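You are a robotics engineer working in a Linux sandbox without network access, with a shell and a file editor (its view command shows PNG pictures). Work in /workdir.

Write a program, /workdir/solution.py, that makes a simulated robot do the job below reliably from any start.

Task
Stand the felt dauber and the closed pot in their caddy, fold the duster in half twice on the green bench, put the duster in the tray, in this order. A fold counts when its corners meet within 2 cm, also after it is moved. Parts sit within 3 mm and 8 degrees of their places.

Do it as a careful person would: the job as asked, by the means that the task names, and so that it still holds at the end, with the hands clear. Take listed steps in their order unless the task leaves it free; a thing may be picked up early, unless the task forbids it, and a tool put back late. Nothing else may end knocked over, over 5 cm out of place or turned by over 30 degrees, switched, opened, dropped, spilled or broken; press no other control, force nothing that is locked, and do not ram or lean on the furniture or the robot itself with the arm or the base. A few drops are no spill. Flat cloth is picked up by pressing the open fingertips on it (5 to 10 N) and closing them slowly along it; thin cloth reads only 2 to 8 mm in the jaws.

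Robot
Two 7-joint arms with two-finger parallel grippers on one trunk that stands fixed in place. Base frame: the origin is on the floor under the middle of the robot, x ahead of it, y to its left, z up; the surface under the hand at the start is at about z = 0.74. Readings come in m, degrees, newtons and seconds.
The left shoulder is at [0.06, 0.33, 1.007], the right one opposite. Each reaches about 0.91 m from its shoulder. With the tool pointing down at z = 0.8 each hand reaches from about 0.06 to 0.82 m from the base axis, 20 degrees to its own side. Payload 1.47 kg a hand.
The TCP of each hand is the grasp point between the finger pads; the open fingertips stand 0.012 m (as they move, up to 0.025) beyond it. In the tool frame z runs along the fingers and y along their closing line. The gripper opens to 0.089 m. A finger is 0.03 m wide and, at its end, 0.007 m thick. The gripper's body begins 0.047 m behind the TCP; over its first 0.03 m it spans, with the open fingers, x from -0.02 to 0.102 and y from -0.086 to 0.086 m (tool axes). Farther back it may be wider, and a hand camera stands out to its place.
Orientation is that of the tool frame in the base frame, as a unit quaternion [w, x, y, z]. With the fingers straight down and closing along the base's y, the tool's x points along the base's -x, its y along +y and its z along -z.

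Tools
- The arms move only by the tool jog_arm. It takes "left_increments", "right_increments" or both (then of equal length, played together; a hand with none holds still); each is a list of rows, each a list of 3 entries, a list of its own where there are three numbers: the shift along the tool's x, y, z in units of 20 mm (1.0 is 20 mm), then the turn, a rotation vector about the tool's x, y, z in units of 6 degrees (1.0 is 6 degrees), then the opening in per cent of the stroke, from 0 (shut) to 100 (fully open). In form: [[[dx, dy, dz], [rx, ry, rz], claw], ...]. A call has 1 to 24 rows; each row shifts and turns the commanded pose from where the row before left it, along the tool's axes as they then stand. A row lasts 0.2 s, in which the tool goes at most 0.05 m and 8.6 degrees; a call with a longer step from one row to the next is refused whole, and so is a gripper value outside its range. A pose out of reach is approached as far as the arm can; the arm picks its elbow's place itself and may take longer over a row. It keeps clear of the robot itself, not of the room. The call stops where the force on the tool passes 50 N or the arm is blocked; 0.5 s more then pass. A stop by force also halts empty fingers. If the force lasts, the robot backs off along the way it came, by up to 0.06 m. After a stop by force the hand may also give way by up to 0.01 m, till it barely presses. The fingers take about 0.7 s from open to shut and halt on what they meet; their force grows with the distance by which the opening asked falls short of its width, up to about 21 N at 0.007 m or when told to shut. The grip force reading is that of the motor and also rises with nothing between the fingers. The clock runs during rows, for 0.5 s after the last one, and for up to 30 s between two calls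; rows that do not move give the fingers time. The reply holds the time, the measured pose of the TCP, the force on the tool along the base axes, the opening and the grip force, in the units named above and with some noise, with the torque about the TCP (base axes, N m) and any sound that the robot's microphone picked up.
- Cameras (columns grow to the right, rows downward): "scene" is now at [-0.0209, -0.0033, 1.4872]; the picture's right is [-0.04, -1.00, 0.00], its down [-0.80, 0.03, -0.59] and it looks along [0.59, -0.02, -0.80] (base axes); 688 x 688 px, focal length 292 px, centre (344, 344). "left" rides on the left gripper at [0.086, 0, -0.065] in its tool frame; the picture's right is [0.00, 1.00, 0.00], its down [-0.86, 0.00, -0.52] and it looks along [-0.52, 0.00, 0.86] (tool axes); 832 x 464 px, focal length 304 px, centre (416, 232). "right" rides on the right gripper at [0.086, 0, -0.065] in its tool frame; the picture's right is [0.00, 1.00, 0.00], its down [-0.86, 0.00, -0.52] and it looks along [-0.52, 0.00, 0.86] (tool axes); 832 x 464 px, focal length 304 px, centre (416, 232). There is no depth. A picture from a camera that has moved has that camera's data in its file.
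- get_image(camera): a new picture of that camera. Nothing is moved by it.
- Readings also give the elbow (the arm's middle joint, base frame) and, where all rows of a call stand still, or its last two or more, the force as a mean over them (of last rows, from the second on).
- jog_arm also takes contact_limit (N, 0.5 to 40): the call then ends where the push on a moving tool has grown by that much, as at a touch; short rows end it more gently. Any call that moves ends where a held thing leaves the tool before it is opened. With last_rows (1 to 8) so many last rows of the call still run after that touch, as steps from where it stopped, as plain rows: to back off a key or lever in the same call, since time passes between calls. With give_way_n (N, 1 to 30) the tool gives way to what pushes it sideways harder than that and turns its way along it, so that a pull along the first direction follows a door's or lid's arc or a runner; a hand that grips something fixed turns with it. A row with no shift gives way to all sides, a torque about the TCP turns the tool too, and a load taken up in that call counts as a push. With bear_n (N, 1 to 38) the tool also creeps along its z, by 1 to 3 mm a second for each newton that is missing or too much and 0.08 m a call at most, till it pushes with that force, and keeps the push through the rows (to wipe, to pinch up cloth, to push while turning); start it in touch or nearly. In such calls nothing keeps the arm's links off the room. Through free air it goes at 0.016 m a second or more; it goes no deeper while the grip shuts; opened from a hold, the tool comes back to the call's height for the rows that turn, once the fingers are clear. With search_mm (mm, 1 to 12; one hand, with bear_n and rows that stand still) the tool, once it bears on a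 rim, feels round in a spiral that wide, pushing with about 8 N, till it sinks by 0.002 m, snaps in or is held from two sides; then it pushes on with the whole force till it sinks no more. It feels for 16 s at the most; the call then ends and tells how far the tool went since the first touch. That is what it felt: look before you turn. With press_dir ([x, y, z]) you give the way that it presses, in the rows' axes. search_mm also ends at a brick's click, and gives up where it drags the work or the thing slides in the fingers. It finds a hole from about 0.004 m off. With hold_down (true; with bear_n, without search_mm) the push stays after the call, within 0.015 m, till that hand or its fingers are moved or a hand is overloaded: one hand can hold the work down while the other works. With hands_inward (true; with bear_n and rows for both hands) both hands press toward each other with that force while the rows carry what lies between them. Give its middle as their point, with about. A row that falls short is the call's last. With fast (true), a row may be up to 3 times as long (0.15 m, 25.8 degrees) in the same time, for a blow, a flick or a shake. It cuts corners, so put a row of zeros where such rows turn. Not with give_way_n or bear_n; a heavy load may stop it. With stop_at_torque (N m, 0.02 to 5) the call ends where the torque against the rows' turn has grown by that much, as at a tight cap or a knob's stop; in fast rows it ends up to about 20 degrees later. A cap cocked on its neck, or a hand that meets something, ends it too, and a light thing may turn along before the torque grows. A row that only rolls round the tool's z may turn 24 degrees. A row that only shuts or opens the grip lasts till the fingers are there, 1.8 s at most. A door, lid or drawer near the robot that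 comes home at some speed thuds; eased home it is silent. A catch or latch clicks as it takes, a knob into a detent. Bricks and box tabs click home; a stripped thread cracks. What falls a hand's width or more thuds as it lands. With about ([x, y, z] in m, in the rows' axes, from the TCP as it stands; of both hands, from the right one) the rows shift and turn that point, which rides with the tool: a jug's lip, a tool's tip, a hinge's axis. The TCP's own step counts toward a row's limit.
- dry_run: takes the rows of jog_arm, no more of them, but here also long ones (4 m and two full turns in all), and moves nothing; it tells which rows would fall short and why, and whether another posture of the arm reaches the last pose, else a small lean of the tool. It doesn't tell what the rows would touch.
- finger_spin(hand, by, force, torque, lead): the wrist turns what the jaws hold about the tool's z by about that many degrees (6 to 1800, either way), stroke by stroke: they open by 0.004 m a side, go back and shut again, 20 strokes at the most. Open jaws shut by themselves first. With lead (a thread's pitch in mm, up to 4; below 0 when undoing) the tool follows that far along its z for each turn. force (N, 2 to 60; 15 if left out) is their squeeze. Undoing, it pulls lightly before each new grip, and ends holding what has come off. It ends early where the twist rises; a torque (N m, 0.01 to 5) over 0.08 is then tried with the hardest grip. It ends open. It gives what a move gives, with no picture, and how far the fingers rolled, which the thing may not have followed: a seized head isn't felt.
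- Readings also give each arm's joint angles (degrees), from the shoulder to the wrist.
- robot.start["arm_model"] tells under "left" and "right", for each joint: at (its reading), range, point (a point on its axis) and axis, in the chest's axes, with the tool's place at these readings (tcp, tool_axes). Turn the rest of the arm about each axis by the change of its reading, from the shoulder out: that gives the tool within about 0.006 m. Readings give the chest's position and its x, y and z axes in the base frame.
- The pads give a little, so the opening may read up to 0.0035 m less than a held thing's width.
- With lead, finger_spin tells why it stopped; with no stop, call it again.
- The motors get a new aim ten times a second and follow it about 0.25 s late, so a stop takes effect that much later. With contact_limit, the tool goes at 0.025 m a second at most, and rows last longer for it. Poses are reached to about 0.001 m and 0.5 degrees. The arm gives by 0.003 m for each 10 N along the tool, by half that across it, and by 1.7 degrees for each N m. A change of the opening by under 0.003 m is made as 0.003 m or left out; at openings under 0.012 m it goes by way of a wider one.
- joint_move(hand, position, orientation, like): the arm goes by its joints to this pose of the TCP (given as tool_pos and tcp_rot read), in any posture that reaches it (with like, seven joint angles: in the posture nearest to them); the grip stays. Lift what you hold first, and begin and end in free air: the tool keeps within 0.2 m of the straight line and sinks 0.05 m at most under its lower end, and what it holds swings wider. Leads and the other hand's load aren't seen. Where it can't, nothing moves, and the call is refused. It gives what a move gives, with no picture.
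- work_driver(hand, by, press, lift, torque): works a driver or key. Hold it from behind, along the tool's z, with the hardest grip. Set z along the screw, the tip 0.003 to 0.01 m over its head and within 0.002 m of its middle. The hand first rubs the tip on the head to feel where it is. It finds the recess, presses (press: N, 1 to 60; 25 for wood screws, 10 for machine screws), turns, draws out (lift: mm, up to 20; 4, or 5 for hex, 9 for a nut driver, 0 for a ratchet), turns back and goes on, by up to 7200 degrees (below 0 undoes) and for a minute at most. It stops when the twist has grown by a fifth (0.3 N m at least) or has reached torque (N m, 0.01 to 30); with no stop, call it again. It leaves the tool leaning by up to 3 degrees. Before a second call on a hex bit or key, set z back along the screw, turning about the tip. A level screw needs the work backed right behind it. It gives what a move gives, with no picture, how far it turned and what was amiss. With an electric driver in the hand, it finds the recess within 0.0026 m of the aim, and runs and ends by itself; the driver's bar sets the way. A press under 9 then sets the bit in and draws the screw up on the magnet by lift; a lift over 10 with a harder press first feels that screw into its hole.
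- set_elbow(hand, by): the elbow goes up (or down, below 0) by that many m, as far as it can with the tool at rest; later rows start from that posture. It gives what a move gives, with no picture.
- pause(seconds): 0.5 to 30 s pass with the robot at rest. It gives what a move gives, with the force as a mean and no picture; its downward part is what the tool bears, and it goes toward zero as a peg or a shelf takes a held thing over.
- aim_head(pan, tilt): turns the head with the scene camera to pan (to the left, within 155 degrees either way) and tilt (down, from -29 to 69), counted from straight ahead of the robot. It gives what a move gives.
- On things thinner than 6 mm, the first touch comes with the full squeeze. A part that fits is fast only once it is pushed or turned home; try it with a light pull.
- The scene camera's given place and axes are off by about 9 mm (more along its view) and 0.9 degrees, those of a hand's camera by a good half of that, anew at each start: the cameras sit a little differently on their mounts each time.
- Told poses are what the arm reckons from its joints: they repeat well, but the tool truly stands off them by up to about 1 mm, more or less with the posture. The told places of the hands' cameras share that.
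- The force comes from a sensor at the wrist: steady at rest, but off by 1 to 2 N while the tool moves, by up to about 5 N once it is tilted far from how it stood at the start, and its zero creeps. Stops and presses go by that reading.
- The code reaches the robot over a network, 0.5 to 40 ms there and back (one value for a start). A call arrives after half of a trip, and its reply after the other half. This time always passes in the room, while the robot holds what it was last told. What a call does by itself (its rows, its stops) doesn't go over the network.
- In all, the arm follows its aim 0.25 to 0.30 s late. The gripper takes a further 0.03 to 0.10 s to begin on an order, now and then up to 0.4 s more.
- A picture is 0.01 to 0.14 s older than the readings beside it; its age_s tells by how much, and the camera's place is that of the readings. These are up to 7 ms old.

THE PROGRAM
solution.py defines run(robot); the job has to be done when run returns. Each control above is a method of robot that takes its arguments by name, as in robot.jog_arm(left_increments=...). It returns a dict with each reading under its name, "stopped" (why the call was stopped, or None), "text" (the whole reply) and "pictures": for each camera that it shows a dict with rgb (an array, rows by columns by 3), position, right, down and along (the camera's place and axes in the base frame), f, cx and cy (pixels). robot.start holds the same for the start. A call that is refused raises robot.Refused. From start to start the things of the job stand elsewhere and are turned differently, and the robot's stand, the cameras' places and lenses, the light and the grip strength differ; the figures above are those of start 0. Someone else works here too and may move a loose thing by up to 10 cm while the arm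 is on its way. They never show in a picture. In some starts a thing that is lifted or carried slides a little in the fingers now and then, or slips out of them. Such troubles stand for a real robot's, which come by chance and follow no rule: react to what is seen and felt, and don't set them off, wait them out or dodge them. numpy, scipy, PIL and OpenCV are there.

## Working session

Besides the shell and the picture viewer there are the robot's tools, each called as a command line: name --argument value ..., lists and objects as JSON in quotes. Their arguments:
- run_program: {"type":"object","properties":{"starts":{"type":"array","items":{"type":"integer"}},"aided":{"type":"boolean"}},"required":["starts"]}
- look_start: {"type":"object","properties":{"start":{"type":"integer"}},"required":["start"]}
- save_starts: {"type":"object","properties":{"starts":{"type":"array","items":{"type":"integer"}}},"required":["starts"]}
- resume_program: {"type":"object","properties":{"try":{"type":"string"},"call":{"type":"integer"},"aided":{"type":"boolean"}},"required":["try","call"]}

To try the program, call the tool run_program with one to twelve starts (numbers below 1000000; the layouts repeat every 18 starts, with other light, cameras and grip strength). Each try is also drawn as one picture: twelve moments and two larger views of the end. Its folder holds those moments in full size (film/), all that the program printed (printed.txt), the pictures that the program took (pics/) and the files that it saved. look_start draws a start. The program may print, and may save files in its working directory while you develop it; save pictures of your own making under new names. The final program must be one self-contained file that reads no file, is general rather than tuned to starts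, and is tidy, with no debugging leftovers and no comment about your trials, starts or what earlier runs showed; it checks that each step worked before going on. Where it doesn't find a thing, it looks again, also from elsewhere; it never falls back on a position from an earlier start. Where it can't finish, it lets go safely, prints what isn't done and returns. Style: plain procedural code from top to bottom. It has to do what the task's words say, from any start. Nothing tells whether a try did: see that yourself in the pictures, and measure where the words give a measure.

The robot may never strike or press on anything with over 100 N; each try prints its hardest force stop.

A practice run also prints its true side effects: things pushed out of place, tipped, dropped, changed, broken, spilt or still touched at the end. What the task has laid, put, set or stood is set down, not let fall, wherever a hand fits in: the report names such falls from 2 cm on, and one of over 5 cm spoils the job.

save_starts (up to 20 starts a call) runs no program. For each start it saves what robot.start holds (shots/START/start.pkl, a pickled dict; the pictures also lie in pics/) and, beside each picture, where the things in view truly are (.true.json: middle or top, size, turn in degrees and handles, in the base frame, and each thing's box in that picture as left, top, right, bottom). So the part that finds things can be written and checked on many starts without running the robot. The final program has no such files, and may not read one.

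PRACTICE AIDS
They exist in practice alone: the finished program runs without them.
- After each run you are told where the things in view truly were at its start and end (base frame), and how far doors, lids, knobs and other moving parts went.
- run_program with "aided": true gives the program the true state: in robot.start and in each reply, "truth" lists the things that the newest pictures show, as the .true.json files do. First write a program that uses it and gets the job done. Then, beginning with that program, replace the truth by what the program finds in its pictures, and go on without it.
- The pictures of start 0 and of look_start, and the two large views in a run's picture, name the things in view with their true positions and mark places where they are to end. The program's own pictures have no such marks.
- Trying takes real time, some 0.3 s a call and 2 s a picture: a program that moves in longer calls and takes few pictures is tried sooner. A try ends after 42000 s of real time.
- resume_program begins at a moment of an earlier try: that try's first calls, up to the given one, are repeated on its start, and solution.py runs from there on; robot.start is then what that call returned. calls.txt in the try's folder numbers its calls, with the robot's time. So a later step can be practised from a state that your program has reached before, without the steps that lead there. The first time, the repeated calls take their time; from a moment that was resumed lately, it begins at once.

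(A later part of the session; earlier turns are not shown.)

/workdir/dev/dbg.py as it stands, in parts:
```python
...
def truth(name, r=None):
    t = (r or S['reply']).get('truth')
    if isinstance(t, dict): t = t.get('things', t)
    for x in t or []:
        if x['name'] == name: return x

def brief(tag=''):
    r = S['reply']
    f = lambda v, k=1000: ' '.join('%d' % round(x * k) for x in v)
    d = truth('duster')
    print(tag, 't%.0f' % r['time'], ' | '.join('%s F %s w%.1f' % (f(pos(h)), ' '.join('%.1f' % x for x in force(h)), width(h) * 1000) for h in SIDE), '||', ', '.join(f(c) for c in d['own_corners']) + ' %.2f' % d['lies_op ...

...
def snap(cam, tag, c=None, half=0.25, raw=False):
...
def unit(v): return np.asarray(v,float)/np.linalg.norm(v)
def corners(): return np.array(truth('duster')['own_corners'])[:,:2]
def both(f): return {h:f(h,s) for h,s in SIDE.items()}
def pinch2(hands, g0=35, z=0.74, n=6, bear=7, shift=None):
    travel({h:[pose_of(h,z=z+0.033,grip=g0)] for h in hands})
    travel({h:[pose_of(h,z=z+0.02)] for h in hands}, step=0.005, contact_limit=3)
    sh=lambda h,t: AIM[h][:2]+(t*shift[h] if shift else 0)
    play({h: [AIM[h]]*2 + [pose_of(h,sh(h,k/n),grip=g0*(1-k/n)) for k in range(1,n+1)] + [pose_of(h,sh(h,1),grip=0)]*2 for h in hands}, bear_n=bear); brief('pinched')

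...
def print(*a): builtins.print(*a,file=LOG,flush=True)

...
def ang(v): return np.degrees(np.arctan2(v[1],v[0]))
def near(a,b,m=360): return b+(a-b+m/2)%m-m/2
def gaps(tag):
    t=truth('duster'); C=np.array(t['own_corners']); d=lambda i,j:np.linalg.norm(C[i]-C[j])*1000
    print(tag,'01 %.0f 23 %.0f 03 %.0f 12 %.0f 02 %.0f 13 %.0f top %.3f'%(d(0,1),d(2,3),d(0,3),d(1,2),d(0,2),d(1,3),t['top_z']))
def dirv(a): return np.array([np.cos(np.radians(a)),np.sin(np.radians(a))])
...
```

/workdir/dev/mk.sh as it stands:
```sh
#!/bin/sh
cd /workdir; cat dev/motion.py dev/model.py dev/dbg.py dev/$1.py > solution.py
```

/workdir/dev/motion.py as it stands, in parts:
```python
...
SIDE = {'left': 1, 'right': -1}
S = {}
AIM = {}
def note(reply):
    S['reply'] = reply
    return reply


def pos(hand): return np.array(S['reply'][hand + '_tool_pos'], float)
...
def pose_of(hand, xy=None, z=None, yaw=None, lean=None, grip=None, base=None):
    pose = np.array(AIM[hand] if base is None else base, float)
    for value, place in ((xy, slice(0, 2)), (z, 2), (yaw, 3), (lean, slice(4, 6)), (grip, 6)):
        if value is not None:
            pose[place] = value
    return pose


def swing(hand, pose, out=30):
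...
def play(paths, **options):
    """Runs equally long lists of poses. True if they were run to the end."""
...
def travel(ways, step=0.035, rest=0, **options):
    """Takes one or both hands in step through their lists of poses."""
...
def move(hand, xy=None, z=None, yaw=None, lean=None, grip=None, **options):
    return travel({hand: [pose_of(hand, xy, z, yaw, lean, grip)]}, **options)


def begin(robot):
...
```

```bash
cd /workdir; cat runs/024_start3/log.txt
```

```text
pinched t161 466 361 768 F -0.1 1.7 6.9 w7.9 | 450 -248 947 F 0.3 -0.1 0.0 w18.0 || 408 379 741, 404 365 741, 406 80 742, 405 79 741 0.46
up t164 467 245 883 F 0.0 -0.4 -0.3 w1.9 | 450 -248 947 F 0.5 0.2 0.1 w18.0 || 406 391 741, 417 219 852, 406 80 742, 405 79 741 0.41
up 01 205 23 2 03 312 12 178 02 311 13 179 top 0.865
laid t166 468 138 778 F 0.0 0.5 0.0 w1.9 | 450 -248 947 F -0.1 0.2 -0.1 w18.0 || 371 332 741, 410 138 748, 406 80 742, 405 79 741 0.37
laid 01 198 23 2 03 255 12 58 02 254 13 60 top 0.768
open t169 470 109 878 F 0.1 0.2 0.0 w26.8 | 450 -248 947 F -0.1 0.3 -0.1 w18.0 || 371 332 741, 407 140 746, 406 80 742, 405 79 741 0.37
fold2 01 195 23 2 03 255 12 60 02 254 13 61 top 0.768
```

View /workdir/runs/024_start3/dbg.jpg

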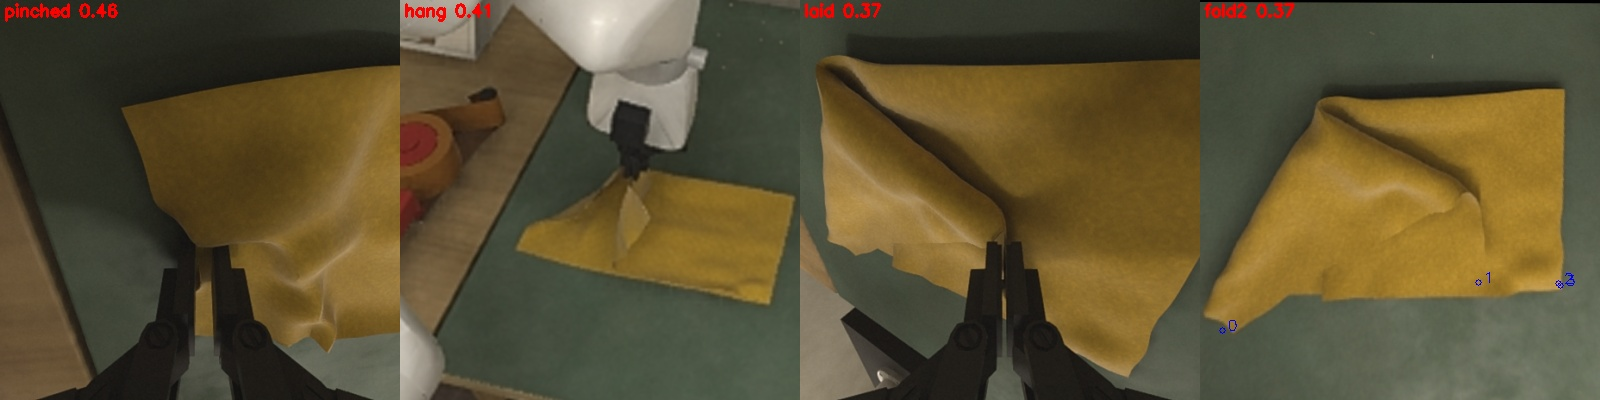

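```bash
cd /workdir; cat >> dev/dbg.py <<'EOF'
def view(tag,c,z=0.97,half=0.15):
    if pos('right')[1]>-0.2: move('right',(0.45,-0.25),0.95,lean=(0,0))
    swing('left',pose_of('left',(c[0]+0.03,c[1]),z,180,(0,0)))
    move('left',grip=100)
    snap('left',tag,half=half); gaps(tag)
def go(L,step=0.02,**k): return travel({h:[p[h] for p in L] for h in L[0]},step,**k)
def fold1(off=0.004,L=0.307):
    C=corners()
    e=unit(C[1]-C[2]); th=ang(e)-90; n=np.array([e[1],-e[0]])
    P={'left':C[1]+n*(L/2-off)-0.017*e,'right':C[2]+n*(L/2-off)+0.017*e}
    for h,s in SIDE.items(): swing(h,pose_of(h,P[h],0.85,s*90+th,(0,0)))
    pinch2(SIDE,50)
    if min(map(width,SIDE))<0.0008: return
    way=lambda W:both(lambda h,s:[pose_of(h,P[h]+x*n,z,grip=g) for x,z,g in W])
    travel(way([(0,0.925,0),(-0.14,0.925,0)]),0.02,rest=3); brief('up'); gaps('up')
    travel(way([(-0.13,0.905,0),(-0.09,0.885,0),(-0.04,0.85,0),(0.02,0.80,0),(0.06,0.775,0),(0.08,0.772,0)]),0.02); brief('laid'); gaps('laid')
    travel(way([(0.08,0.772,20),(0.08,0.776,20),(0.12,0.782,20),(0.12,0.88,20)]),0.02); brief('open')
    view('fold1',(P['left']+P['right'])/2,1.0,0.2)
def fold2(inside=0.0,lean=8,g0=55,bear=7):
    b=truth('green bench')['top']; x0=b[0]-.34; y1=b[1]+.64
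    C=corners(); a=(C[0]+C[1])/2; b=(C[2]+C[3])/2
    e=unit(C[0]-C[3]); th=ang(e)-90; n=np.array([e[1],-e[0]]); m=(a+b)/2; m=m+n*((C[0]-m)@n)
    P={'left':m+0.13*n,'right':m+(inside+0.015-0.025*np.sin(np.radians(lean)))*n}
    swing('left',pose_of('left',P['left'],0.85,180+th,lean=(0,0)),50)
    swing('right',pose_of('right',P['right']-[0,0.2],0.85,th),50)
    move('right',P['right'],0.85,lean=lean*n)
    move('right',z=0.78,grip=g0); snap('right','before',raw=True)
    pinch2(SIDE,g0,bear=bear); snap('right','pinched',raw=True)
    if min(map(width,SIDE))<0.0008: return
    c0=(P['left']+P['right'])/2; r=np.linalg.norm(P['left']-P['right'])/2
    def at(c,z,phi,back=0,g=0):
        u=dirv(phi); d=dirv(phi+90)
        return both(lambda h,s:pose_of(h,c+s*r*u,z,phi+90+s*90,lean=-back*d+(lean*u if s<0 else 0*u),grip=g))
    phi=58; d=dirv(phi+90); end=np.array([max(x0+0.09,0.36),y1-0.15]); st=end-0.22*d
    go([at(c0,0.925,th)],rest=2); brief('up'); gaps('up')
    go([at(c0+(st-c0)*t,0.935,th+(phi-th)*t) for t in np.linspace(0,1,7)[1:]],rest=3); brief('turned'); gaps('turned')
    snap('scene','hang',c=(*st,0.85),raw=80)
    go([at(st+s*d,z,phi,l) for s,z,l in [(0.01,0.905,0),(0.05,0.885,5),(0.10,0.85,10),(0.16,0.80,20),(0.20,0.777,30),(0.22,0.772,30)]]); brief('laid'); gaps('laid')
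    go([at(st+s*d,z,phi,30,g) for s,z,g in [(0.22,0.774,20),(0.22,0.774,20),(0.22,0.774,20),(0.25,0.80,20),(0.25,0.88,20)]]); brief('open')
    view('fold2',end-0.07*d)
EOF
cat > dev/e18.py <<'EOF'
def run(robot):
    begin(robot); note(robot.pause(seconds=0.5))
    fold1()
    fold2()
EOF
dev/mk.sh e18
```

```text
(no output)
```

resume_program --try "014_start3" --call 63 --aided true

```text
start 3: the program ran to its end; ended at 195 s after 31 calls; force stops 0; side effects: none; picture: runs/025_start3/film.png
truly, at the start (base frame, m): caddy middle [0.4, -0.1, 0.748], turned -90.0 degrees; turned pot middle [0.301, -0.05, 0.759], turned 38.0 degrees; turned lid middle [0.372, 0.063, 0.756], turned -110.0 degrees; felt dauber middle [0.384, -0.203, 0.767], turned 22.0 degrees; duster middle [0.463, 0.233, 0.756], its own corners [[0.508, 0.251, 0.741], [0.549, 0.168, 0.761], [0.335, 0.225, 0.741], [0.469, 0.322, 0.741]], 29% lying open; green bench top [0.59, -0.22, 0.74], turned 180.0 degrees; tray top [0.589, -0.086, 0.745], turned -80.0 degrees; maple pillar middle [0.362, -0.273, 0.822], turned -90.0 degrees; maple pillar middle [0.362, -0.321, 0.822], turned -90.0 degrees; maple pillar middle [0.362, -0.369, 0.822], turned -90.0 degrees; red candle middle [0.308, -0.273, 0.78], turned -90.0 degrees; red candle middle [0.308, -0.321, 0.78], turned -90.0 degrees; maple pillar middle [0.362, -0.417, 0.822], turned -90.0 degrees; vane wheel middle [0.528, -0.33, 0.763], turned -90.0 degrees; pillar rack middle [0.335, -0.345, 0.752], turned -90.0 degrees; red candle middle [0.308, -0.369, 0.78], turned -90.0 degrees
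truly, at the end (base frame, m): caddy middle [0.4, -0.1, 0.748], turned -90.0 degrees; turned pot middle [0.4, -0.073, 0.763], turned 39.0 degrees; turned lid middle [0.4, -0.073, 0.79], turned -110.0 degrees; felt dauber middle [0.399, -0.142, 0.771], turned 22.0 degrees; duster middle [0.436, 0.235, 0.745], its own corners [[0.507, 0.184, 0.741], [0.454, 0.137, 0.741], [0.455, 0.133, 0.741], [0.501, 0.156, 0.741]], 28% lying open; green bench top [0.59, -0.22, 0.74], turned 180.0 degrees; tray top [0.589, -0.086, 0.745], turned -80.0 degrees; maple pillar middle [0.362, -0.273, 0.822], turned -90.0 degrees; maple pillar middle [0.362, -0.321, 0.822], turned -90.0 degrees; maple pillar middle [0.362, -0.369, 0.822], turned -90.0 degrees; vane wheel middle [0.528, -0.33, 0.763], turned -90.0 degrees; red candle middle [0.308, -0.273, 0.78], turned -90.0 degrees; maple pillar middle [0.362, -0.417, 0.822], turned -90.0 degrees; red candle middle [0.308, -0.321, 0.78], turned -90.0 degrees; pillar rack middle [0.335, -0.345, 0.752], turned -90.0 degrees; red candle middle [0.308, -0.369, 0.78], turned -90.0 degrees
truly, parts that move: postal carton right wall turns from 90 (shut) to 0 (open) degrees: 2 at the start, 2 to 2 on the way, 2 at the end; postal carton right top flap turns from 90 (shut) to 0 (open) degrees: -0 at the start, -0 to -0 on the way, -0 at the end; postal carton right bottom flap turns from 90 (shut) to 0 (open) degrees: -0 at the start, -0 to -0 on the way, -0 at the end; postal carton back wall turns from 90 (shut) to 0 (open) degrees: 178 at the start, 178 to 178 on the way, 178 at the end; postal carton back top flap turns from 90 (shut) to 0 (open) degrees: 0 at the start, 0 to 0 on the way, 0 at the end; postal carton back bottom flap turns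 from 90 (shut) to 0 (open) degrees: 0 at the start, 0 to 0 on the way, 0 at the end
```

```bash
cd /workdir; cat runs/025_start3/log.txt
```

```text
pinched t136 457 380 766 F -0.2 -1.0 6.4 w1.9 | 464 109 766 F -0.7 -0.5 7.7 w1.9 || 544 403 741, 323 394 741, 331 85 741, 605 94 741 0.82
up t140 317 377 923 F 0.4 -0.1 -0.1 w1.9 | 322 103 920 F 0.0 0.1 -0.1 w1.9 || 314 399 757, 312 393 758, 308 85 759, 316 85 754 0.10
up 01 6 23 9 03 314 12 308 02 314 13 308 top 0.913
laid t145 536 382 769 F 0.1 0.0 0.4 w1.9 | 542 108 767 F 0.0 -0.4 0.9 w1.9 || 395 400 741, 395 393 742, 402 86 741, 403 84 741 0.47
laid 01 7 23 2 03 316 12 307 02 314 13 309 top 0.759
open t147 576 384 877 F 0.1 0.2 -0.2 w18.0 | 582 109 875 F 0.2 0.2 -0.6 w18.0 || 395 400 741, 395 394 742, 400 88 741, 401 87 741 0.49
fold1 01 6 23 1 03 313 12 306 02 312 13 307 top 0.755
pinched t173 529 243 766 F 0.5 -0.9 6.7 w3.2 | 410 243 769 F -0.3 -1.3 7.0 w7.2 || 412 395 741, 409 384 741, 396 109 742, 395 106 741 0.45
up t176 528 246 920 F 0.2 0.0 -0.2 w3.2 | 409 243 920 F 0.2 0.0 -0.1 w1.9 || 420 263 741, 406 246 755, 403 228 754, 436 211 741 0.08
up 01 26 23 39 03 54 12 18 02 41 13 48 top 0.911
turned t179 578 205 930 F 0.2 -0.2 -0.2 w3.2 | 515 103 930 F 0.1 0.1 0.0 w1.9 || 528 140 741, 507 106 764, 525 93 764, 532 130 741 0.08
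turned 01 46 23 44 03 11 12 22 02 52 13 42 top 0.920
laid t184 390 321 768 F 0.7 -0.4 0.2 w3.2 | 328 219 767 F 1.3 0.0 0.4 w1.9 || 506 185 741, 455 136 741, 456 134 741, 500 157 741 0.26
laid 01 71 23 50 03 29 12 2 02 71 13 50 top 0.763
open t186 365 337 875 F 0.6 -0.4 0.0 w18.0 | 304 235 875 F 0.7 0.1 0.2 w18.0 || 507 184 741, 454 137 741, 455 133 741, 501 156 741 0.28
fold2 01 71 23 51 03 29 12 4 02 73 13 51 top 0.763
```

View /workdir/runs/025_start3/dbg.jpg

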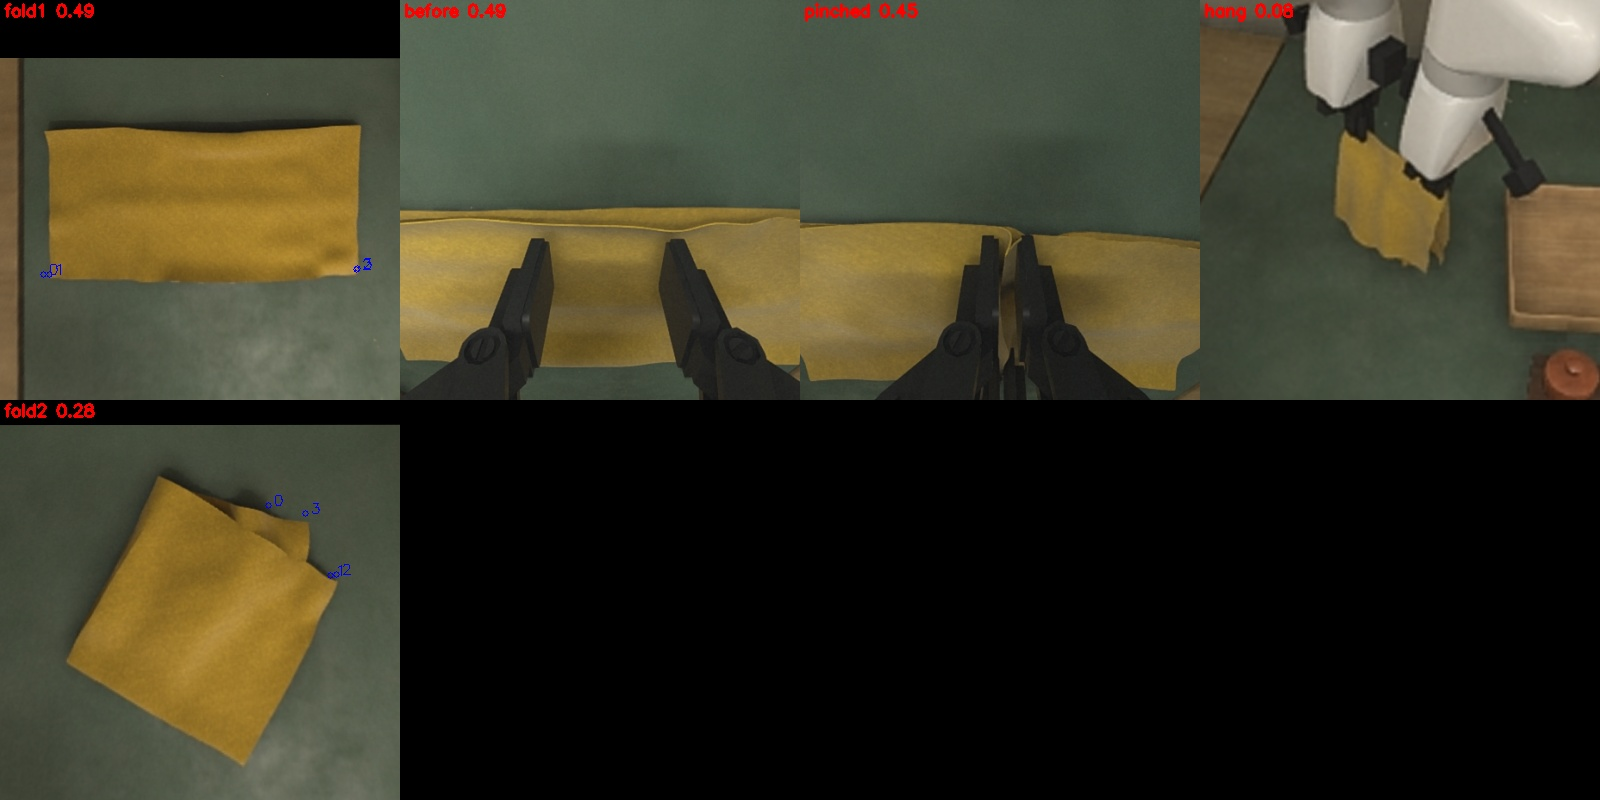

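```bash
cd /workdir; sed -n 72,84p runs/025_start3/calls.txt | cut -c1-110; cat > dev/e19.py <<'EOF'
def run(robot):
    begin(robot); note(robot.pause(seconds=0.5))
    fold2(g0=85)
EOF
dev/mk.sh e19
```

```text
72 147.3 s jog_arm
73 150.2 s jog_arm
74 152.9 s joint_move
75 154.3 s jog_arm
76 154.3 s get_image
77 155.6 s joint_move
78 157.7 s joint_move
79 160.2 s jog_arm
80 161.9 s jog_arm
81 161.9 s get_image
82 163.1 s jog_arm
83 164.2 s jog_arm
84 172.9 s jog_arm
```

resume_program --try "025_start3" --call 76 --aided true

```text
start 3: the program ran to its end; ended at 197 s after 19 calls; force stops 0; side effects: none; picture: runs/026_start3/film.png
truly, at the start (base frame, m): caddy middle [0.4, -0.1, 0.748], turned -90.0 degrees; turned pot middle [0.301, -0.05, 0.759], turned 38.0 degrees; turned lid middle [0.372, 0.063, 0.756], turned -110.0 degrees; felt dauber middle [0.384, -0.203, 0.767], turned 22.0 degrees; duster middle [0.463, 0.233, 0.756], its own corners [[0.508, 0.251, 0.741], [0.549, 0.168, 0.761], [0.335, 0.225, 0.741], [0.469, 0.322, 0.741]], 29% lying open; green bench top [0.59, -0.22, 0.74], turned 180.0 degrees; tray top [0.589, -0.086, 0.745], turned -80.0 degrees; maple pillar middle [0.362, -0.273, 0.822], turned -90.0 degrees; maple pillar middle [0.362, -0.321, 0.822], turned -90.0 degrees; maple pillar middle [0.362, -0.369, 0.822], turned -90.0 degrees; red candle middle [0.308, -0.273, 0.78], turned -90.0 degrees; red candle middle [0.308, -0.321, 0.78], turned -90.0 degrees; maple pillar middle [0.362, -0.417, 0.822], turned -90.0 degrees; vane wheel middle [0.528, -0.33, 0.763], turned -90.0 degrees; pillar rack middle [0.335, -0.345, 0.752], turned -90.0 degrees; red candle middle [0.308, -0.369, 0.78], turned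 -90.0 degrees
truly, at the end (base frame, m): caddy middle [0.4, -0.1, 0.748], turned -90.0 degrees; turned pot middle [0.4, -0.073, 0.763], turned 39.0 degrees; turned lid middle [0.4, -0.073, 0.79], turned -110.0 degrees; felt dauber middle [0.399, -0.142, 0.771], turned 22.0 degrees; duster middle [0.395, 0.281, 0.744], its own corners [[0.467, 0.2, 0.741], [0.424, 0.186, 0.741], [0.431, 0.189, 0.742], [0.436, 0.185, 0.741]], 28% lying open; green bench top [0.59, -0.22, 0.74], turned 180.0 degrees; tray top [0.589, -0.086, 0.745], turned -80.0 degrees; maple pillar middle [0.362, -0.273, 0.822], turned -90.0 degrees; maple pillar middle [0.362, -0.321, 0.822], turned -90.0 degrees; maple pillar middle [0.362, -0.369, 0.822], turned -90.0 degrees; red candle middle [0.308, -0.273, 0.78], turned -90.0 degrees; vane wheel middle [0.528, -0.33, 0.763], turned -90.0 degrees; maple pillar middle [0.362, -0.417, 0.822], turned -90.0 degrees; red candle middle [0.308, -0.321, 0.78], turned -90.0 degrees; pillar rack middle [0.335, -0.345, 0.752], turned -90.0 degrees; red candle middle [0.308, -0.369, 0.78], turned -90.0 degrees
truly, parts that move: postal carton right wall turns from 90 (shut) to 0 (open) degrees: 2 at the start, 2 to 2 on the way, 2 at the end; postal carton right top flap turns from 90 (shut) to 0 (open) degrees: -0 at the start, -0 to -0 on the way, -0 at the end; postal carton right bottom flap turns from 90 (shut) to 0 (open) degrees: -0 at the start, -0 to -0 on the way, -0 at the end; postal carton back wall turns from 90 (shut) to 0 (open) degrees: 178 at the start, 178 to 178 on the way, 178 at the end; postal carton back top flap turns from 90 (shut) to 0 (open) degrees: 0 at the start, 0 to 0 on the way, 0 at the end; postal carton back bottom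 flap turns from 90 (shut) to 0 (open) degrees: 0 at the start, 0 to 0 on the way, 0 at the end
```

```bash
cd /workdir; cat runs/026_start3/log.txt
```

```text
pinched t174 529 244 766 F -0.2 -0.6 5.6 w3.6 | 409 244 768 F -0.3 -1.4 7.7 w3.2 || 412 384 741, 406 367 741, 398 123 742, 397 120 741 0.40
up t177 528 245 921 F 0.1 -0.1 -0.1 w3.2 | 408 242 920 F 0.6 0.2 -0.1 w3.2 || 429 262 741, 404 251 773, 402 225 771, 403 227 766 0.08
up 01 42 23 5 03 50 12 26 02 55 13 25 top 0.926
turned t180 578 204 931 F 0.2 -0.2 -0.1 w3.2 | 514 103 931 F 0.3 0.2 -0.1 w3.2 || 516 120 748, 503 103 783, 520 89 782, 517 91 776 0.07
turned 01 41 23 7 03 40 12 22 02 46 13 20 top 0.936
laid t185 390 319 770 F 0.8 0.1 0.8 w3.6 | 328 219 767 F 1.4 0.1 1.8 w4.0 || 476 149 741, 431 141 741, 440 138 742, 443 136 741 0.25
laid 01 46 23 4 03 35 12 10 02 38 13 13 top 0.771
open t188 366 336 876 F 0.2 -0.2 -0.1 w17.5 | 302 236 874 F 0.2 0.2 0.4 w18.0 || 467 200 741, 424 186 741, 431 189 742, 436 185 741 0.28
fold2 01 45 23 6 03 34 12 8 02 38 13 12 top 0.767
```

View /workdir/runs/026_start3/dbg.jpg

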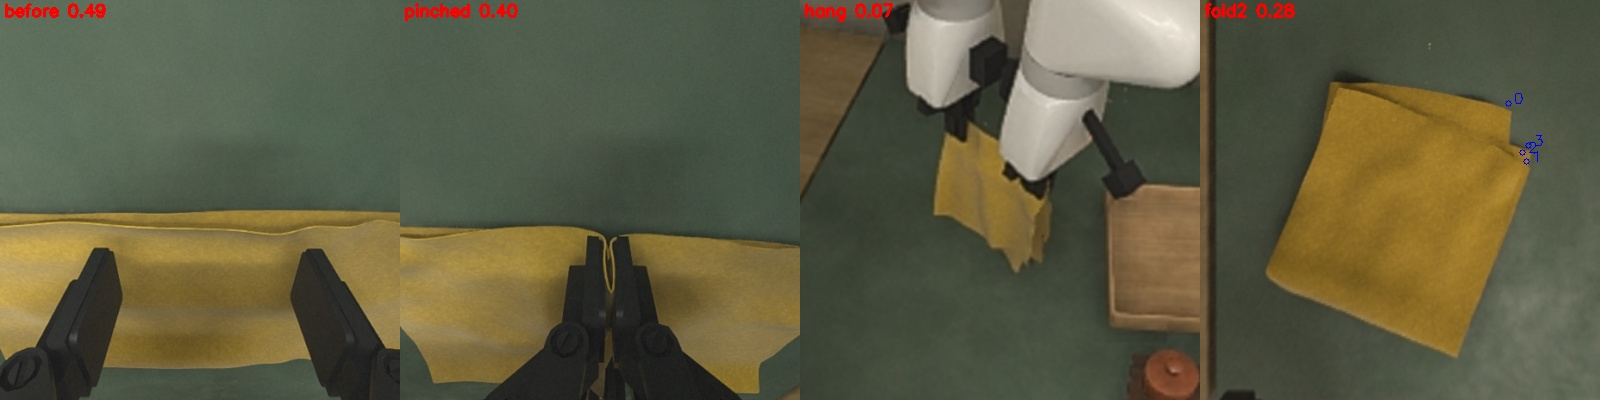

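```bash
cd /workdir; cat >> dev/dbg.py <<'EOF'
def edge_pinch(h, edge, d, yaw, D=0.055, off=0.006, t=0.0015, bear=9, n=8, stay=1.0):
    w=D+off; g0=w/0.000888; c=edge+d*(D-w/2)
    ln=lambda w: np.degrees(t/max(w,0.02))*d
    swing(h,pose_of(h,c,0.84,yaw,ln(w)))
    move(h,z=0.775,grip=g0)
    move(h,z=0.75,step=0.005,contact_limit=3)
    play({h:[AIM[h]]*4},bear_n=bear); brief('press'); print('torque',S['reply'][h+'_torque'])
    p=AIM[h][:2]
    play({h:[pose_of(h,p+stay*d*w/2*k/n,grip=g0*(1-k/n),lean=ln(w*(1-k/n))) for k in range(1,n+1)]+[pose_of(h,p+stay*d*w/2,grip=0,lean=ln(0))]*2},bear_n=bear); brief('pinched')
EOF
cat > dev/e17.py <<'EOF'
def run(robot):
    begin(robot); note(robot.pause(seconds=0.5))
    C=corners(); a=(C[0]+C[1])/2; b=(C[2]+C[3])/2; L=np.linalg.norm(a-b)
    e=unit(a-b); th=ang(e)-90; n=np.array([e[1],-e[0]]); h='left'
    edge=b+0.022*n; d=e
    edge_pinch(h,edge,d,180+th); snap(h,'pinched',raw=True)
    way=lambda W:{h:[pose_of(h,edge+s*d,z,lean=-l*d,grip=g) for s,z,l,g in W]}
    travel(way([(0.08,0.85,0,0)]),0.02,rest=2); brief('up'); gaps('up'); snap(h,'up',raw=True)
    travel(way([(0.05,0.775,0,0),(0.05,0.775,0,50),(0.05,0.85,0,50)]),0.02); brief('back'); gaps('back')
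    C=corners(); a=(C[0]+C[1])/2
    edge=a+0.022*n; d=-e
    edge_pinch(h,edge,d,180+th); snap(h,'pinched',raw=True)
    travel(way([(0.07,0.82,0,0),(0.11,0.86,0,0),(0.165,0.875,10,0)]),0.02); brief('up'); gaps('up')
    snap('scene','hang',c=(*(edge+0.1*d),0.80),raw=80)
    travel(way([(0.21,0.85,20,0),(L-0.06,0.81,30,0),(L-0.03,0.78,30,0)]),0.02); brief('laid'); gaps('laid')
    snap(h,'laid',raw=True)
    travel(way([(L-0.03,0.785,30,30)]*3+[(L,0.82,30,30),(L,0.88,30,30)]),0.02); brief('open')
    view('fold2',edge+0.2*d+0.05*n)
EOF
dev/mk.sh e17
```

```text
(no output)
```

resume_program --try "025_start3" --call 76 --aided true

```text
start 3: the program ran to its end; ended at 186 s after 24 calls; force stops 0; side effects: none; picture: runs/027_start3/film.png
truly, at the start (base frame, m): caddy middle [0.4, -0.1, 0.748], turned -90.0 degrees; turned pot middle [0.301, -0.05, 0.759], turned 38.0 degrees; turned lid middle [0.372, 0.063, 0.756], turned -110.0 degrees; felt dauber middle [0.384, -0.203, 0.767], turned 22.0 degrees; duster middle [0.463, 0.233, 0.756], its own corners [[0.508, 0.251, 0.741], [0.549, 0.168, 0.761], [0.335, 0.225, 0.741], [0.469, 0.322, 0.741]], 29% lying open; green bench top [0.59, -0.22, 0.74], turned 180.0 degrees; tray top [0.589, -0.086, 0.745], turned -80.0 degrees; maple pillar middle [0.362, -0.273, 0.822], turned -90.0 degrees; maple pillar middle [0.362, -0.321, 0.822], turned -90.0 degrees; maple pillar middle [0.362, -0.369, 0.822], turned -90.0 degrees; red candle middle [0.308, -0.273, 0.78], turned -90.0 degrees; red candle middle [0.308, -0.321, 0.78], turned -90.0 degrees; maple pillar middle [0.362, -0.417, 0.822], turned -90.0 degrees; vane wheel middle [0.528, -0.33, 0.763], turned -90.0 degrees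; pillar rack middle [0.335, -0.345, 0.752], turned -90.0 degrees; red candle middle [0.308, -0.369, 0.78], turned -90.0 degrees
truly, at the end (base frame, m): caddy middle [0.4, -0.1, 0.748], turned -90.0 degrees; turned pot middle [0.4, -0.073, 0.763], turned 39.0 degrees; turned lid middle [0.4, -0.073, 0.79], turned -110.0 degrees; felt dauber middle [0.399, -0.142, 0.771], turned 22.0 degrees; duster middle [0.464, 0.165, 0.744], its own corners [[0.394, 0.138, 0.746], [0.393, 0.13, 0.758], [0.386, 0.103, 0.741], [0.395, 0.115, 0.741]], 25% lying open; green bench top [0.59, -0.22, 0.74], turned 180.0 degrees; tray top [0.589, -0.086, 0.745], turned -80.0 degrees; maple pillar middle [0.362, -0.273, 0.822], turned -90.0 degrees; maple pillar middle [0.362, -0.321, 0.822], turned -90.0 degrees; maple pillar middle [0.362, -0.369, 0.822], turned -90.0 degrees; vane wheel middle [0.528, -0.33, 0.763], turned -90.0 degrees; red candle middle [0.308, -0.273, 0.78], turned -90.0 degrees; maple pillar middle [0.362, -0.417, 0.822], turned -90.0 degrees; red candle middle [0.308, -0.321, 0.78], turned -90.0 degrees; pillar rack middle [0.335, -0.345, 0.752], turned -90.0 degrees; red candle middle [0.308, -0.369, 0.78], turned -90.0 degrees
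```

```bash
cd /workdir; cat runs/027_start3/log.txt
```

```text
press t160 422 112 762 F -1.0 0.2 8.1 w61.6 | 449 -250 948 F 0.4 0.0 0.1 w18.0 || 395 400 741, 395 394 742, 403 88 744, 400 87 741 0.49
torque [0.1, 0.17, 0.01]
pinched t163 423 141 766 F 0.8 -2.2 8.9 w2.9 | 449 -250 948 F 0.1 0.2 -0.3 w18.0 || 393 396 741, 394 390 742, 396 140 757, 402 142 743 0.45
up t165 420 170 847 F 0.1 -0.2 -0.2 w2.9 | 449 -250 948 F 0.1 0.1 0.0 w18.0 || 393 396 741, 394 390 742, 394 169 838, 400 169 824 0.41
up 01 6 23 15 03 242 12 241 02 247 13 236 top 0.851
back t168 421 140 847 F 0.0 -0.2 0.3 w44.4 | 450 -250 948 F 0.4 0.3 0.0 w18.0 || 393 396 741, 394 390 742, 383 118 741, 394 137 741 0.47
back 01 6 23 22 03 259 12 272 02 278 13 253 top 0.761
press t173 416 369 762 F -0.8 0.3 7.4 w61.6 | 449 -250 948 F 0.2 0.0 -0.3 w18.0 || 393 397 741, 395 390 742, 383 118 741, 394 137 741 0.48
torque [0.05, 0.02, 0.03]
pinched t176 418 339 766 F -0.2 2.4 9.0 w5.6 | 449 -250 948 F 0.1 0.0 -0.2 w18.0 || 400 339 751, 400 340 751, 383 118 741, 393 135 741 0.41
up t178 417 227 873 F 0.6 0.2 0.1 w5.3 | 449 -250 948 F 0.2 0.0 0.1 w18.0 || 398 231 858, 398 232 859, 383 118 741, 393 134 741 0.26
up 01 1 23 19 03 152 12 165 02 163 13 153 top 0.875
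laid t181 419 113 777 F 0.5 0.2 0.3 w4.3 | 449 -250 948 F 0.1 0.2 -0.1 w18.0 || 400 121 765, 400 121 766, 387 103 741, 395 119 741 0.24
laid 01 1 23 18 03 25 12 33 02 33 13 26 top 0.780
open t183 419 84 878 F 0.0 0.0 0.2 w26.4 | 449 -250 948 F 0.1 0.3 -0.1 w18.0 || 394 138 746, 393 130 758, 386 103 741, 395 115 741 0.25
fold2 01 14 23 15 03 24 12 33 02 36 13 23 top 0.768
```

View /workdir/runs/027_start3/dbg.jpg

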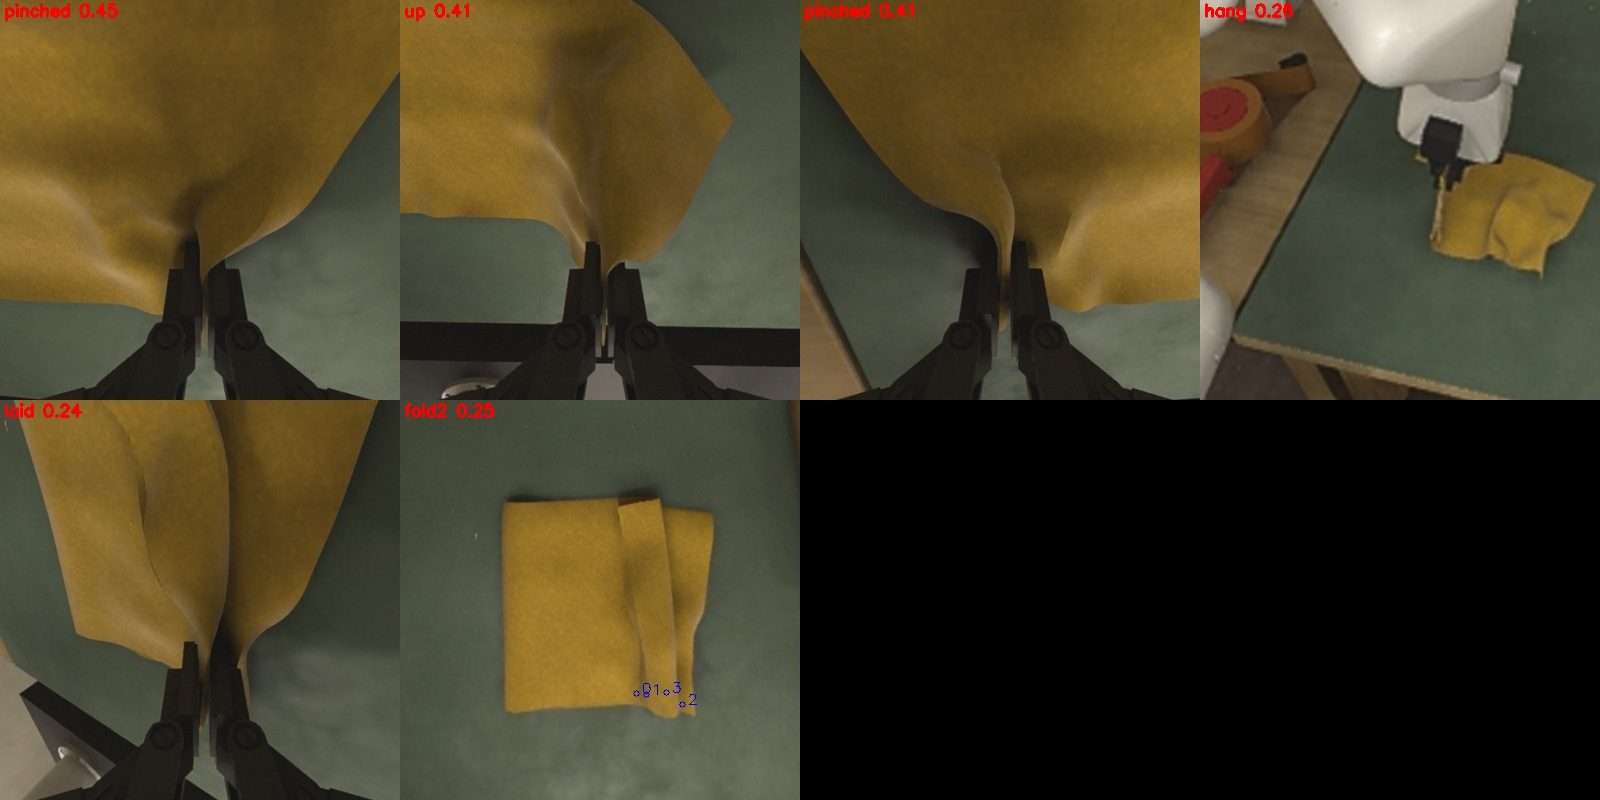

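```bash
cd /workdir; tail -3 runs/027_start3/calls.txt; cat >> dev/dbg.py <<'EOF'
def to_tray(edge,d,D=0.05):
    h='right'; t=truth('tray'); T=np.array(t['top'][:2])
    swing('left',pose_of('left',(0.35,0.5),1.0,180,(0,0)))
    yaw=near(ang(d)+90,-120,180)
    edge_pinch(h,edge,d,yaw,D=D,t=0.003); snap(h,'pinched',raw=True); gaps('pinched')
    p=AIM[h][:2].copy()
    travel({h:[pose_of(h,p+0.01*d,0.80,lean=(0,0)),pose_of(h,p+0.04*d,0.95,lean=(0,0))]},0.02,rest=3); brief('up'); gaps('up')
    snap('scene','hang',c=(*pos(h)[:2],0.85),raw=70)
    a=near(t['yaw'],-90,90); u=dirv(a); yaw2=near(yaw+(a+180-ang(d)),-120)
    print('yaw',yaw,yaw2)
    way=lambda W:{h:[pose_of(h,T+s*u,z,yaw2,lean=-l*u,grip=g) for s,z,l,g in W]}
    travel(way([(-0.13,0.95,0,0)]),0.02,rest=2); gaps('over')
    travel(way([(-0.10,0.92,0,0),(-0.04,0.86,0,0),(0.02,0.81,0,0),(0.05,0.79,0,0),(0.06,0.778,0,0)]),0.015); brief('laid'); gaps('laid')
    travel(way([(0.06,0.778,0,25)]*3+[(0.06,0.9,0,25)]),0.015); gaps('open')
    move(h,T+0.03*dirv(yaw2+180),0.97,grip=100); snap(h,'tray',half=0.15); gaps('tray')
EOF
cat > dev/e20.py <<'EOF'
def run(robot):
    begin(robot); note(robot.pause(seconds=0.5))
    h='left'
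    swing(h,pose_of(h,(0.44,0.165),0.82,180,(0,0)))
    move(h,z=0.771,grip=0); gaps('down')
    move(h,(0.44,0.06),step=0.012); brief('swept'); gaps('swept')
    move(h,z=0.85)
    view('swept',(0.47,0.17))
    to_tray(np.array([0.465,0.251]),np.array([0,-1.]))
EOF
dev/mk.sh e20
```

```text
98 184.6 s joint_move
99 186.0 s jog_arm
100 186.0 s get_image
```

resume_program --try "027_start3" --call 100 --aided true

```text
start 3: the program ran to its end; ended at 227 s after 23 calls; force stops 0; side effects: none; picture: runs/028_start3/film.png
truly, at the start (base frame, m): caddy middle [0.4, -0.1, 0.748], turned -90.0 degrees; turned pot middle [0.301, -0.05, 0.759], turned 38.0 degrees; turned lid middle [0.372, 0.063, 0.756], turned -110.0 degrees; felt dauber middle [0.384, -0.203, 0.767], turned 22.0 degrees; duster middle [0.463, 0.233, 0.756], its own corners [[0.508, 0.251, 0.741], [0.549, 0.168, 0.761], [0.335, 0.225, 0.741], [0.469, 0.322, 0.741]], 29% lying open; green bench top [0.59, -0.22, 0.74], turned 180.0 degrees; tray top [0.589, -0.086, 0.745], turned -80.0 degrees; maple pillar middle [0.362, -0.273, 0.822], turned -90.0 degrees; maple pillar middle [0.362, -0.321, 0.822], turned -90.0 degrees; maple pillar middle [0.362, -0.369, 0.822], turned -90.0 degrees; red candle middle [0.308, -0.273, 0.78], turned -90.0 degrees; red candle middle [0.308, -0.321, 0.78], turned -90.0 degrees; maple pillar middle [0.362, -0.417, 0.822], turned -90.0 degrees; vane wheel middle [0.528, -0.33, 0.763], turned -90.0 degrees; pillar rack middle [0.335, -0.345, 0.752], turned -90.0 degrees; red candle middle [0.308, -0.369, 0.78], turned -90.0 degrees
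truly, at the end (base frame, m): caddy middle [0.4, -0.1, 0.748], turned -90.0 degrees; turned pot middle [0.4, -0.073, 0.763], turned 39.0 degrees; turned lid middle [0.4, -0.073, 0.79], turned -110.0 degrees; felt dauber middle [0.399, -0.142, 0.771], turned 22.0 degrees; duster middle [0.457, 0.103, 0.743], its own corners [[0.389, 0.072, 0.746], [0.392, 0.06, 0.754], [0.389, 0.03, 0.741], [0.401, 0.05, 0.741]], 25% lying open; green bench top [0.59, -0.22, 0.74], turned 180.0 degrees; tray top [0.589, -0.086, 0.745], turned -80.0 degrees; tray middle [0.589, -0.086, 0.755], turned -80.0 degrees; red tape gun middle [0.454, 0.55, 0.769], turned 0.0 degrees; maple pillar middle [0.362, -0.273, 0.822], turned -90.0 degrees; vane wheel middle [0.528, -0.33, 0.763], turned -90.0 degrees; maple pillar middle [0.362, -0.321, 0.822], turned -90.0 degrees; postal carton right bottom flap middle [0.345, 0.72, 0.744], turned to -0.0 degrees (shut 90.0, open 0.0); postal carton right wall middle [0.43, 0.72, 0.744], turned to 2.0 degrees (shut 90.0, open 0.0); postal carton back bottom flap middle [0.341, 0.75, 0.751], turned to 0.0 degrees (shut 90.0, open 0.0); postal carton back wall middle [0.43, 0.75, 0.751], turned to 178.0 degrees (shut 90.0, open 0.0)
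truly, parts that move: postal carton right bottom flap turns from 90 (shut) to 0 (open) degrees: -0 at the start, -0 to -0 on the way, -0 at the end; postal carton right wall turns from 90 (shut) to 0 (open) degrees: 2 at the start, 2 to 2 on the way, 2 at the end; postal carton back bottom flap turns from 90 (shut) to 0 (open) degrees: 0 at the start, 0 to 0 on the way, 0 at the end; postal carton back wall turns from 90 (shut) to 0 (open) degrees: 178 at the start, 178 to 178 on the way, 178 at the end; postal carton back top flap turns from 90 (shut) to 0 (open) degrees: 0 at the start, 0 to 0 on the way, 0 at the end
```

```bash
cd /workdir; cat runs/028_start3/log.txt
```

```text
down 01 9 23 22 03 28 12 42 02 48 13 23 top 0.759
swept t192 440 59 771 F 0.2 -0.2 0.2 w0.0 | 450 -250 948 F 0.0 0.3 0.3 w18.0 || 390 70 749, 398 53 763, 389 32 741, 401 51 741 0.25
swept 01 23 23 22 03 23 12 32 02 39 13 22 top 0.766
swept 01 15 23 23 03 26 12 33 02 42 13 19 top 0.763
press t206 350 500 1000 F 0.2 0.0 -0.3 w88.8 | 465 232 762 F -0.5 1.4 6.5 w57.1 || 389 72 746, 392 60 754, 389 30 741, 401 50 741 0.25
torque [0.2, 0.06, -0.01]
pinched t208 350 500 1000 F 0.1 0.0 -0.2 w88.8 | 465 206 765 F -0.2 4.3 8.0 w0.0 || 389 72 746, 392 60 754, 389 30 741, 401 50 741 0.25
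pinched 01 15 23 23 03 26 12 33 02 42 13 19 top 0.763
up t212 350 500 1000 F 0.0 -0.2 -0.2 w88.8 | 466 163 944 F 0.3 -0.1 0.1 w0.0 || 389 72 746, 392 60 754, 389 30 741, 401 50 741 0.25
up 01 15 23 23 03 26 12 33 02 42 13 19 top 0.763
yaw -180.0 10.0
over 01 15 23 23 03 26 12 33 02 42 13 19 top 0.763
laid t222 350 500 1000 F 0.1 0.0 -0.1 w88.8 | 598 -150 774 F 0.2 0.2 -0.1 w0.0 || 389 72 746, 392 60 754, 389 30 741, 401 50 741 0.25
laid 01 15 23 23 03 26 12 33 02 42 13 19 top 0.763
open 01 15 23 23 03 26 12 33 02 42 13 19 top 0.763
tray 01 15 23 23 03 26 12 33 02 42 13 19 top 0.763
```

View /workdir/runs/028_start3/dbg.jpg

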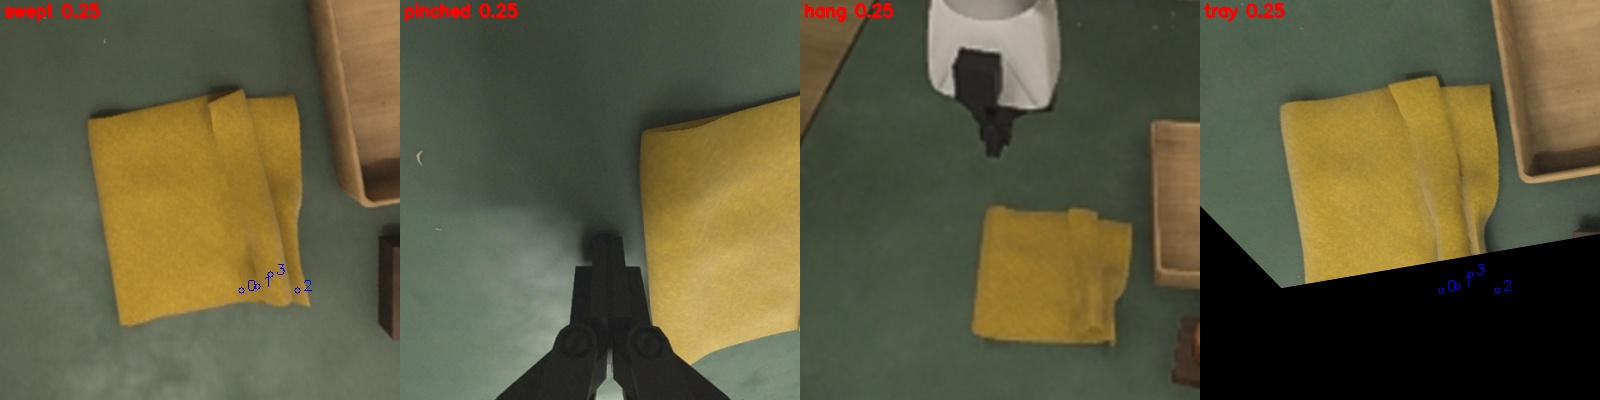

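```bash
cd /workdir; cat > dev/e20.py <<'EOF'
def run(robot):
    begin(robot); note(robot.pause(seconds=0.5))
    to_tray(np.array([0.465,0.238]),np.array([0,-1.]))
EOF
sed -i 's/yaw2=near(yaw+(a+180-ang(d)),-120)/a=-90+(a+90+45)%90-45; a+=(0 if 0 else 90); u=dirv(a); yaw2=near(yaw+(a+180-ang(d)),-150)/' dev/dbg.py; dev/mk.sh e20
```

```text
(no output)
```

resume_program --try "027_start3" --call 100 --aided true

```text
start 3: the program ran to its end; ended at 216 s after 15 calls; force stops 0; side effects: none; picture: runs/029_start3/film.png
truly, at the start (base frame, m): caddy middle [0.4, -0.1, 0.748], turned -90.0 degrees; turned pot middle [0.301, -0.05, 0.759], turned 38.0 degrees; turned lid middle [0.372, 0.063, 0.756], turned -110.0 degrees; felt dauber middle [0.384, -0.203, 0.767], turned 22.0 degrees; duster middle [0.463, 0.233, 0.756], its own corners [[0.508, 0.251, 0.741], [0.549, 0.168, 0.761], [0.335, 0.225, 0.741], [0.469, 0.322, 0.741]], 29% lying open; green bench top [0.59, -0.22, 0.74], turned 180.0 degrees; tray top [0.589, -0.086, 0.745], turned -80.0 degrees; maple pillar middle [0.362, -0.273, 0.822], turned -90.0 degrees; maple pillar middle [0.362, -0.321, 0.822], turned -90.0 degrees; maple pillar middle [0.362, -0.369, 0.822], turned -90.0 degrees; red candle middle [0.308, -0.273, 0.78], turned -90.0 degrees; red candle middle [0.308, -0.321, 0.78], turned -90.0 degrees; maple pillar middle [0.362, -0.417, 0.822], turned -90.0 degrees; vane wheel middle [0.528, -0.33, 0.763], turned -90.0 degrees; pillar rack middle [0.335, -0.345, 0.752], turned -90.0 degrees; red candle middle [0.308, -0.369, 0.78], turned -90.0 degrees
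truly, at the end (base frame, m): caddy middle [0.4, -0.1, 0.748], turned -90.0 degrees; turned pot middle [0.4, -0.073, 0.763], turned 39.0 degrees; turned lid middle [0.4, -0.073, 0.79], turned -110.0 degrees; felt dauber middle [0.399, -0.142, 0.771], turned 22.0 degrees; duster middle [0.606, -0.088, 0.751], its own corners [[0.538, -0.016, 0.755], [0.529, -0.026, 0.762], [0.522, -0.019, 0.746], [0.523, -0.029, 0.746]], 23% lying open; green bench top [0.59, -0.22, 0.74], turned 180.0 degrees; tray top [0.589, -0.086, 0.745], turned -80.0 degrees; tray middle [0.589, -0.086, 0.755], turned -80.0 degrees; red tape gun middle [0.454, 0.55, 0.769], turned 0.0 degrees; vane wheel middle [0.528, -0.33, 0.763], turned -90.0 degrees; maple pillar middle [0.362, -0.273, 0.822], turned -90.0 degrees; postal carton right bottom flap middle [0.345, 0.72, 0.744], turned to -0.0 degrees (shut 90.0, open 0.0); maple pillar middle [0.362, -0.321, 0.822], turned -90.0 degrees; postal carton right wall middle [0.43, 0.72, 0.744], turned to 2.0 degrees (shut 90.0, open 0.0); postal carton back bottom flap middle [0.341, 0.75, 0.751], turned to 0.0 degrees (shut 90.0, open 0.0); postal carton back wall middle [0.43, 0.75, 0.751], turned to 178.0 degrees (shut 90.0, open 0.0)
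truly, parts that move: postal carton right bottom flap turns from 90 (shut) to 0 (open) degrees: -0 at the start, -0 to -0 on the way, -0 at the end; postal carton right wall turns from 90 (shut) to 0 (open) degrees: 2 at the start, 2 to 2 on the way, 2 at the end; postal carton back bottom flap turns from 90 (shut) to 0 (open) degrees: 0 at the start, 0 to 0 on the way, 0 at the end; postal carton back wall turns from 90 (shut) to 0 (open) degrees: 178 at the start, 178 to 178 on the way, 178 at the end; postal carton back top flap turns from 90 (shut) to 0 (open) degrees: 0 at the start, 0 to 0 on the way, 0 at the end
```

```bash
cd /workdir; cat runs/029_start3/log.txt
```

```text
press t197 350 500 1000 F 0.1 -0.4 -0.1 w88.8 | 465 217 763 F -1.9 -0.7 7.8 w57.1 || 394 139 746, 393 132 758, 386 102 741, 395 115 741 0.24
torque [0.09, 0.06, 0.02]
pinched t200 350 500 1000 F 0.2 -0.4 0.1 w88.8 | 465 192 766 F -0.2 2.4 8.1 w10.0 || 391 143 746, 391 133 758, 383 96 741, 393 120 741 0.19
pinched 01 16 23 26 03 24 12 41 02 48 13 21 top 0.773
up t203 350 500 1000 F 0.2 -0.2 -0.2 w88.8 | 465 150 943 F 0.2 0.0 -0.4 w4.3 || 385 125 840, 392 124 826, 380 140 818, 390 154 813 0.07
up 01 16 23 18 03 40 12 22 02 27 13 33 top 0.950
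yaw -180.0 -260.0
over 01 16 23 23 03 49 12 21 02 31 13 39 top 0.951
laid t211 350 500 1000 F 0.2 -0.1 -0.3 w88.8 | 647 -80 774 F -0.6 -0.2 3.1 w4.0 || 546 -18 758, 534 -28 762, 528 -21 746, 529 -31 746 0.20
laid 01 16 23 10 03 25 12 18 02 22 13 17 top 0.781
open 01 15 23 10 03 22 12 19 02 19 13 17 top 0.775
tray 01 15 23 10 03 22 12 19 02 19 13 17 top 0.775
```

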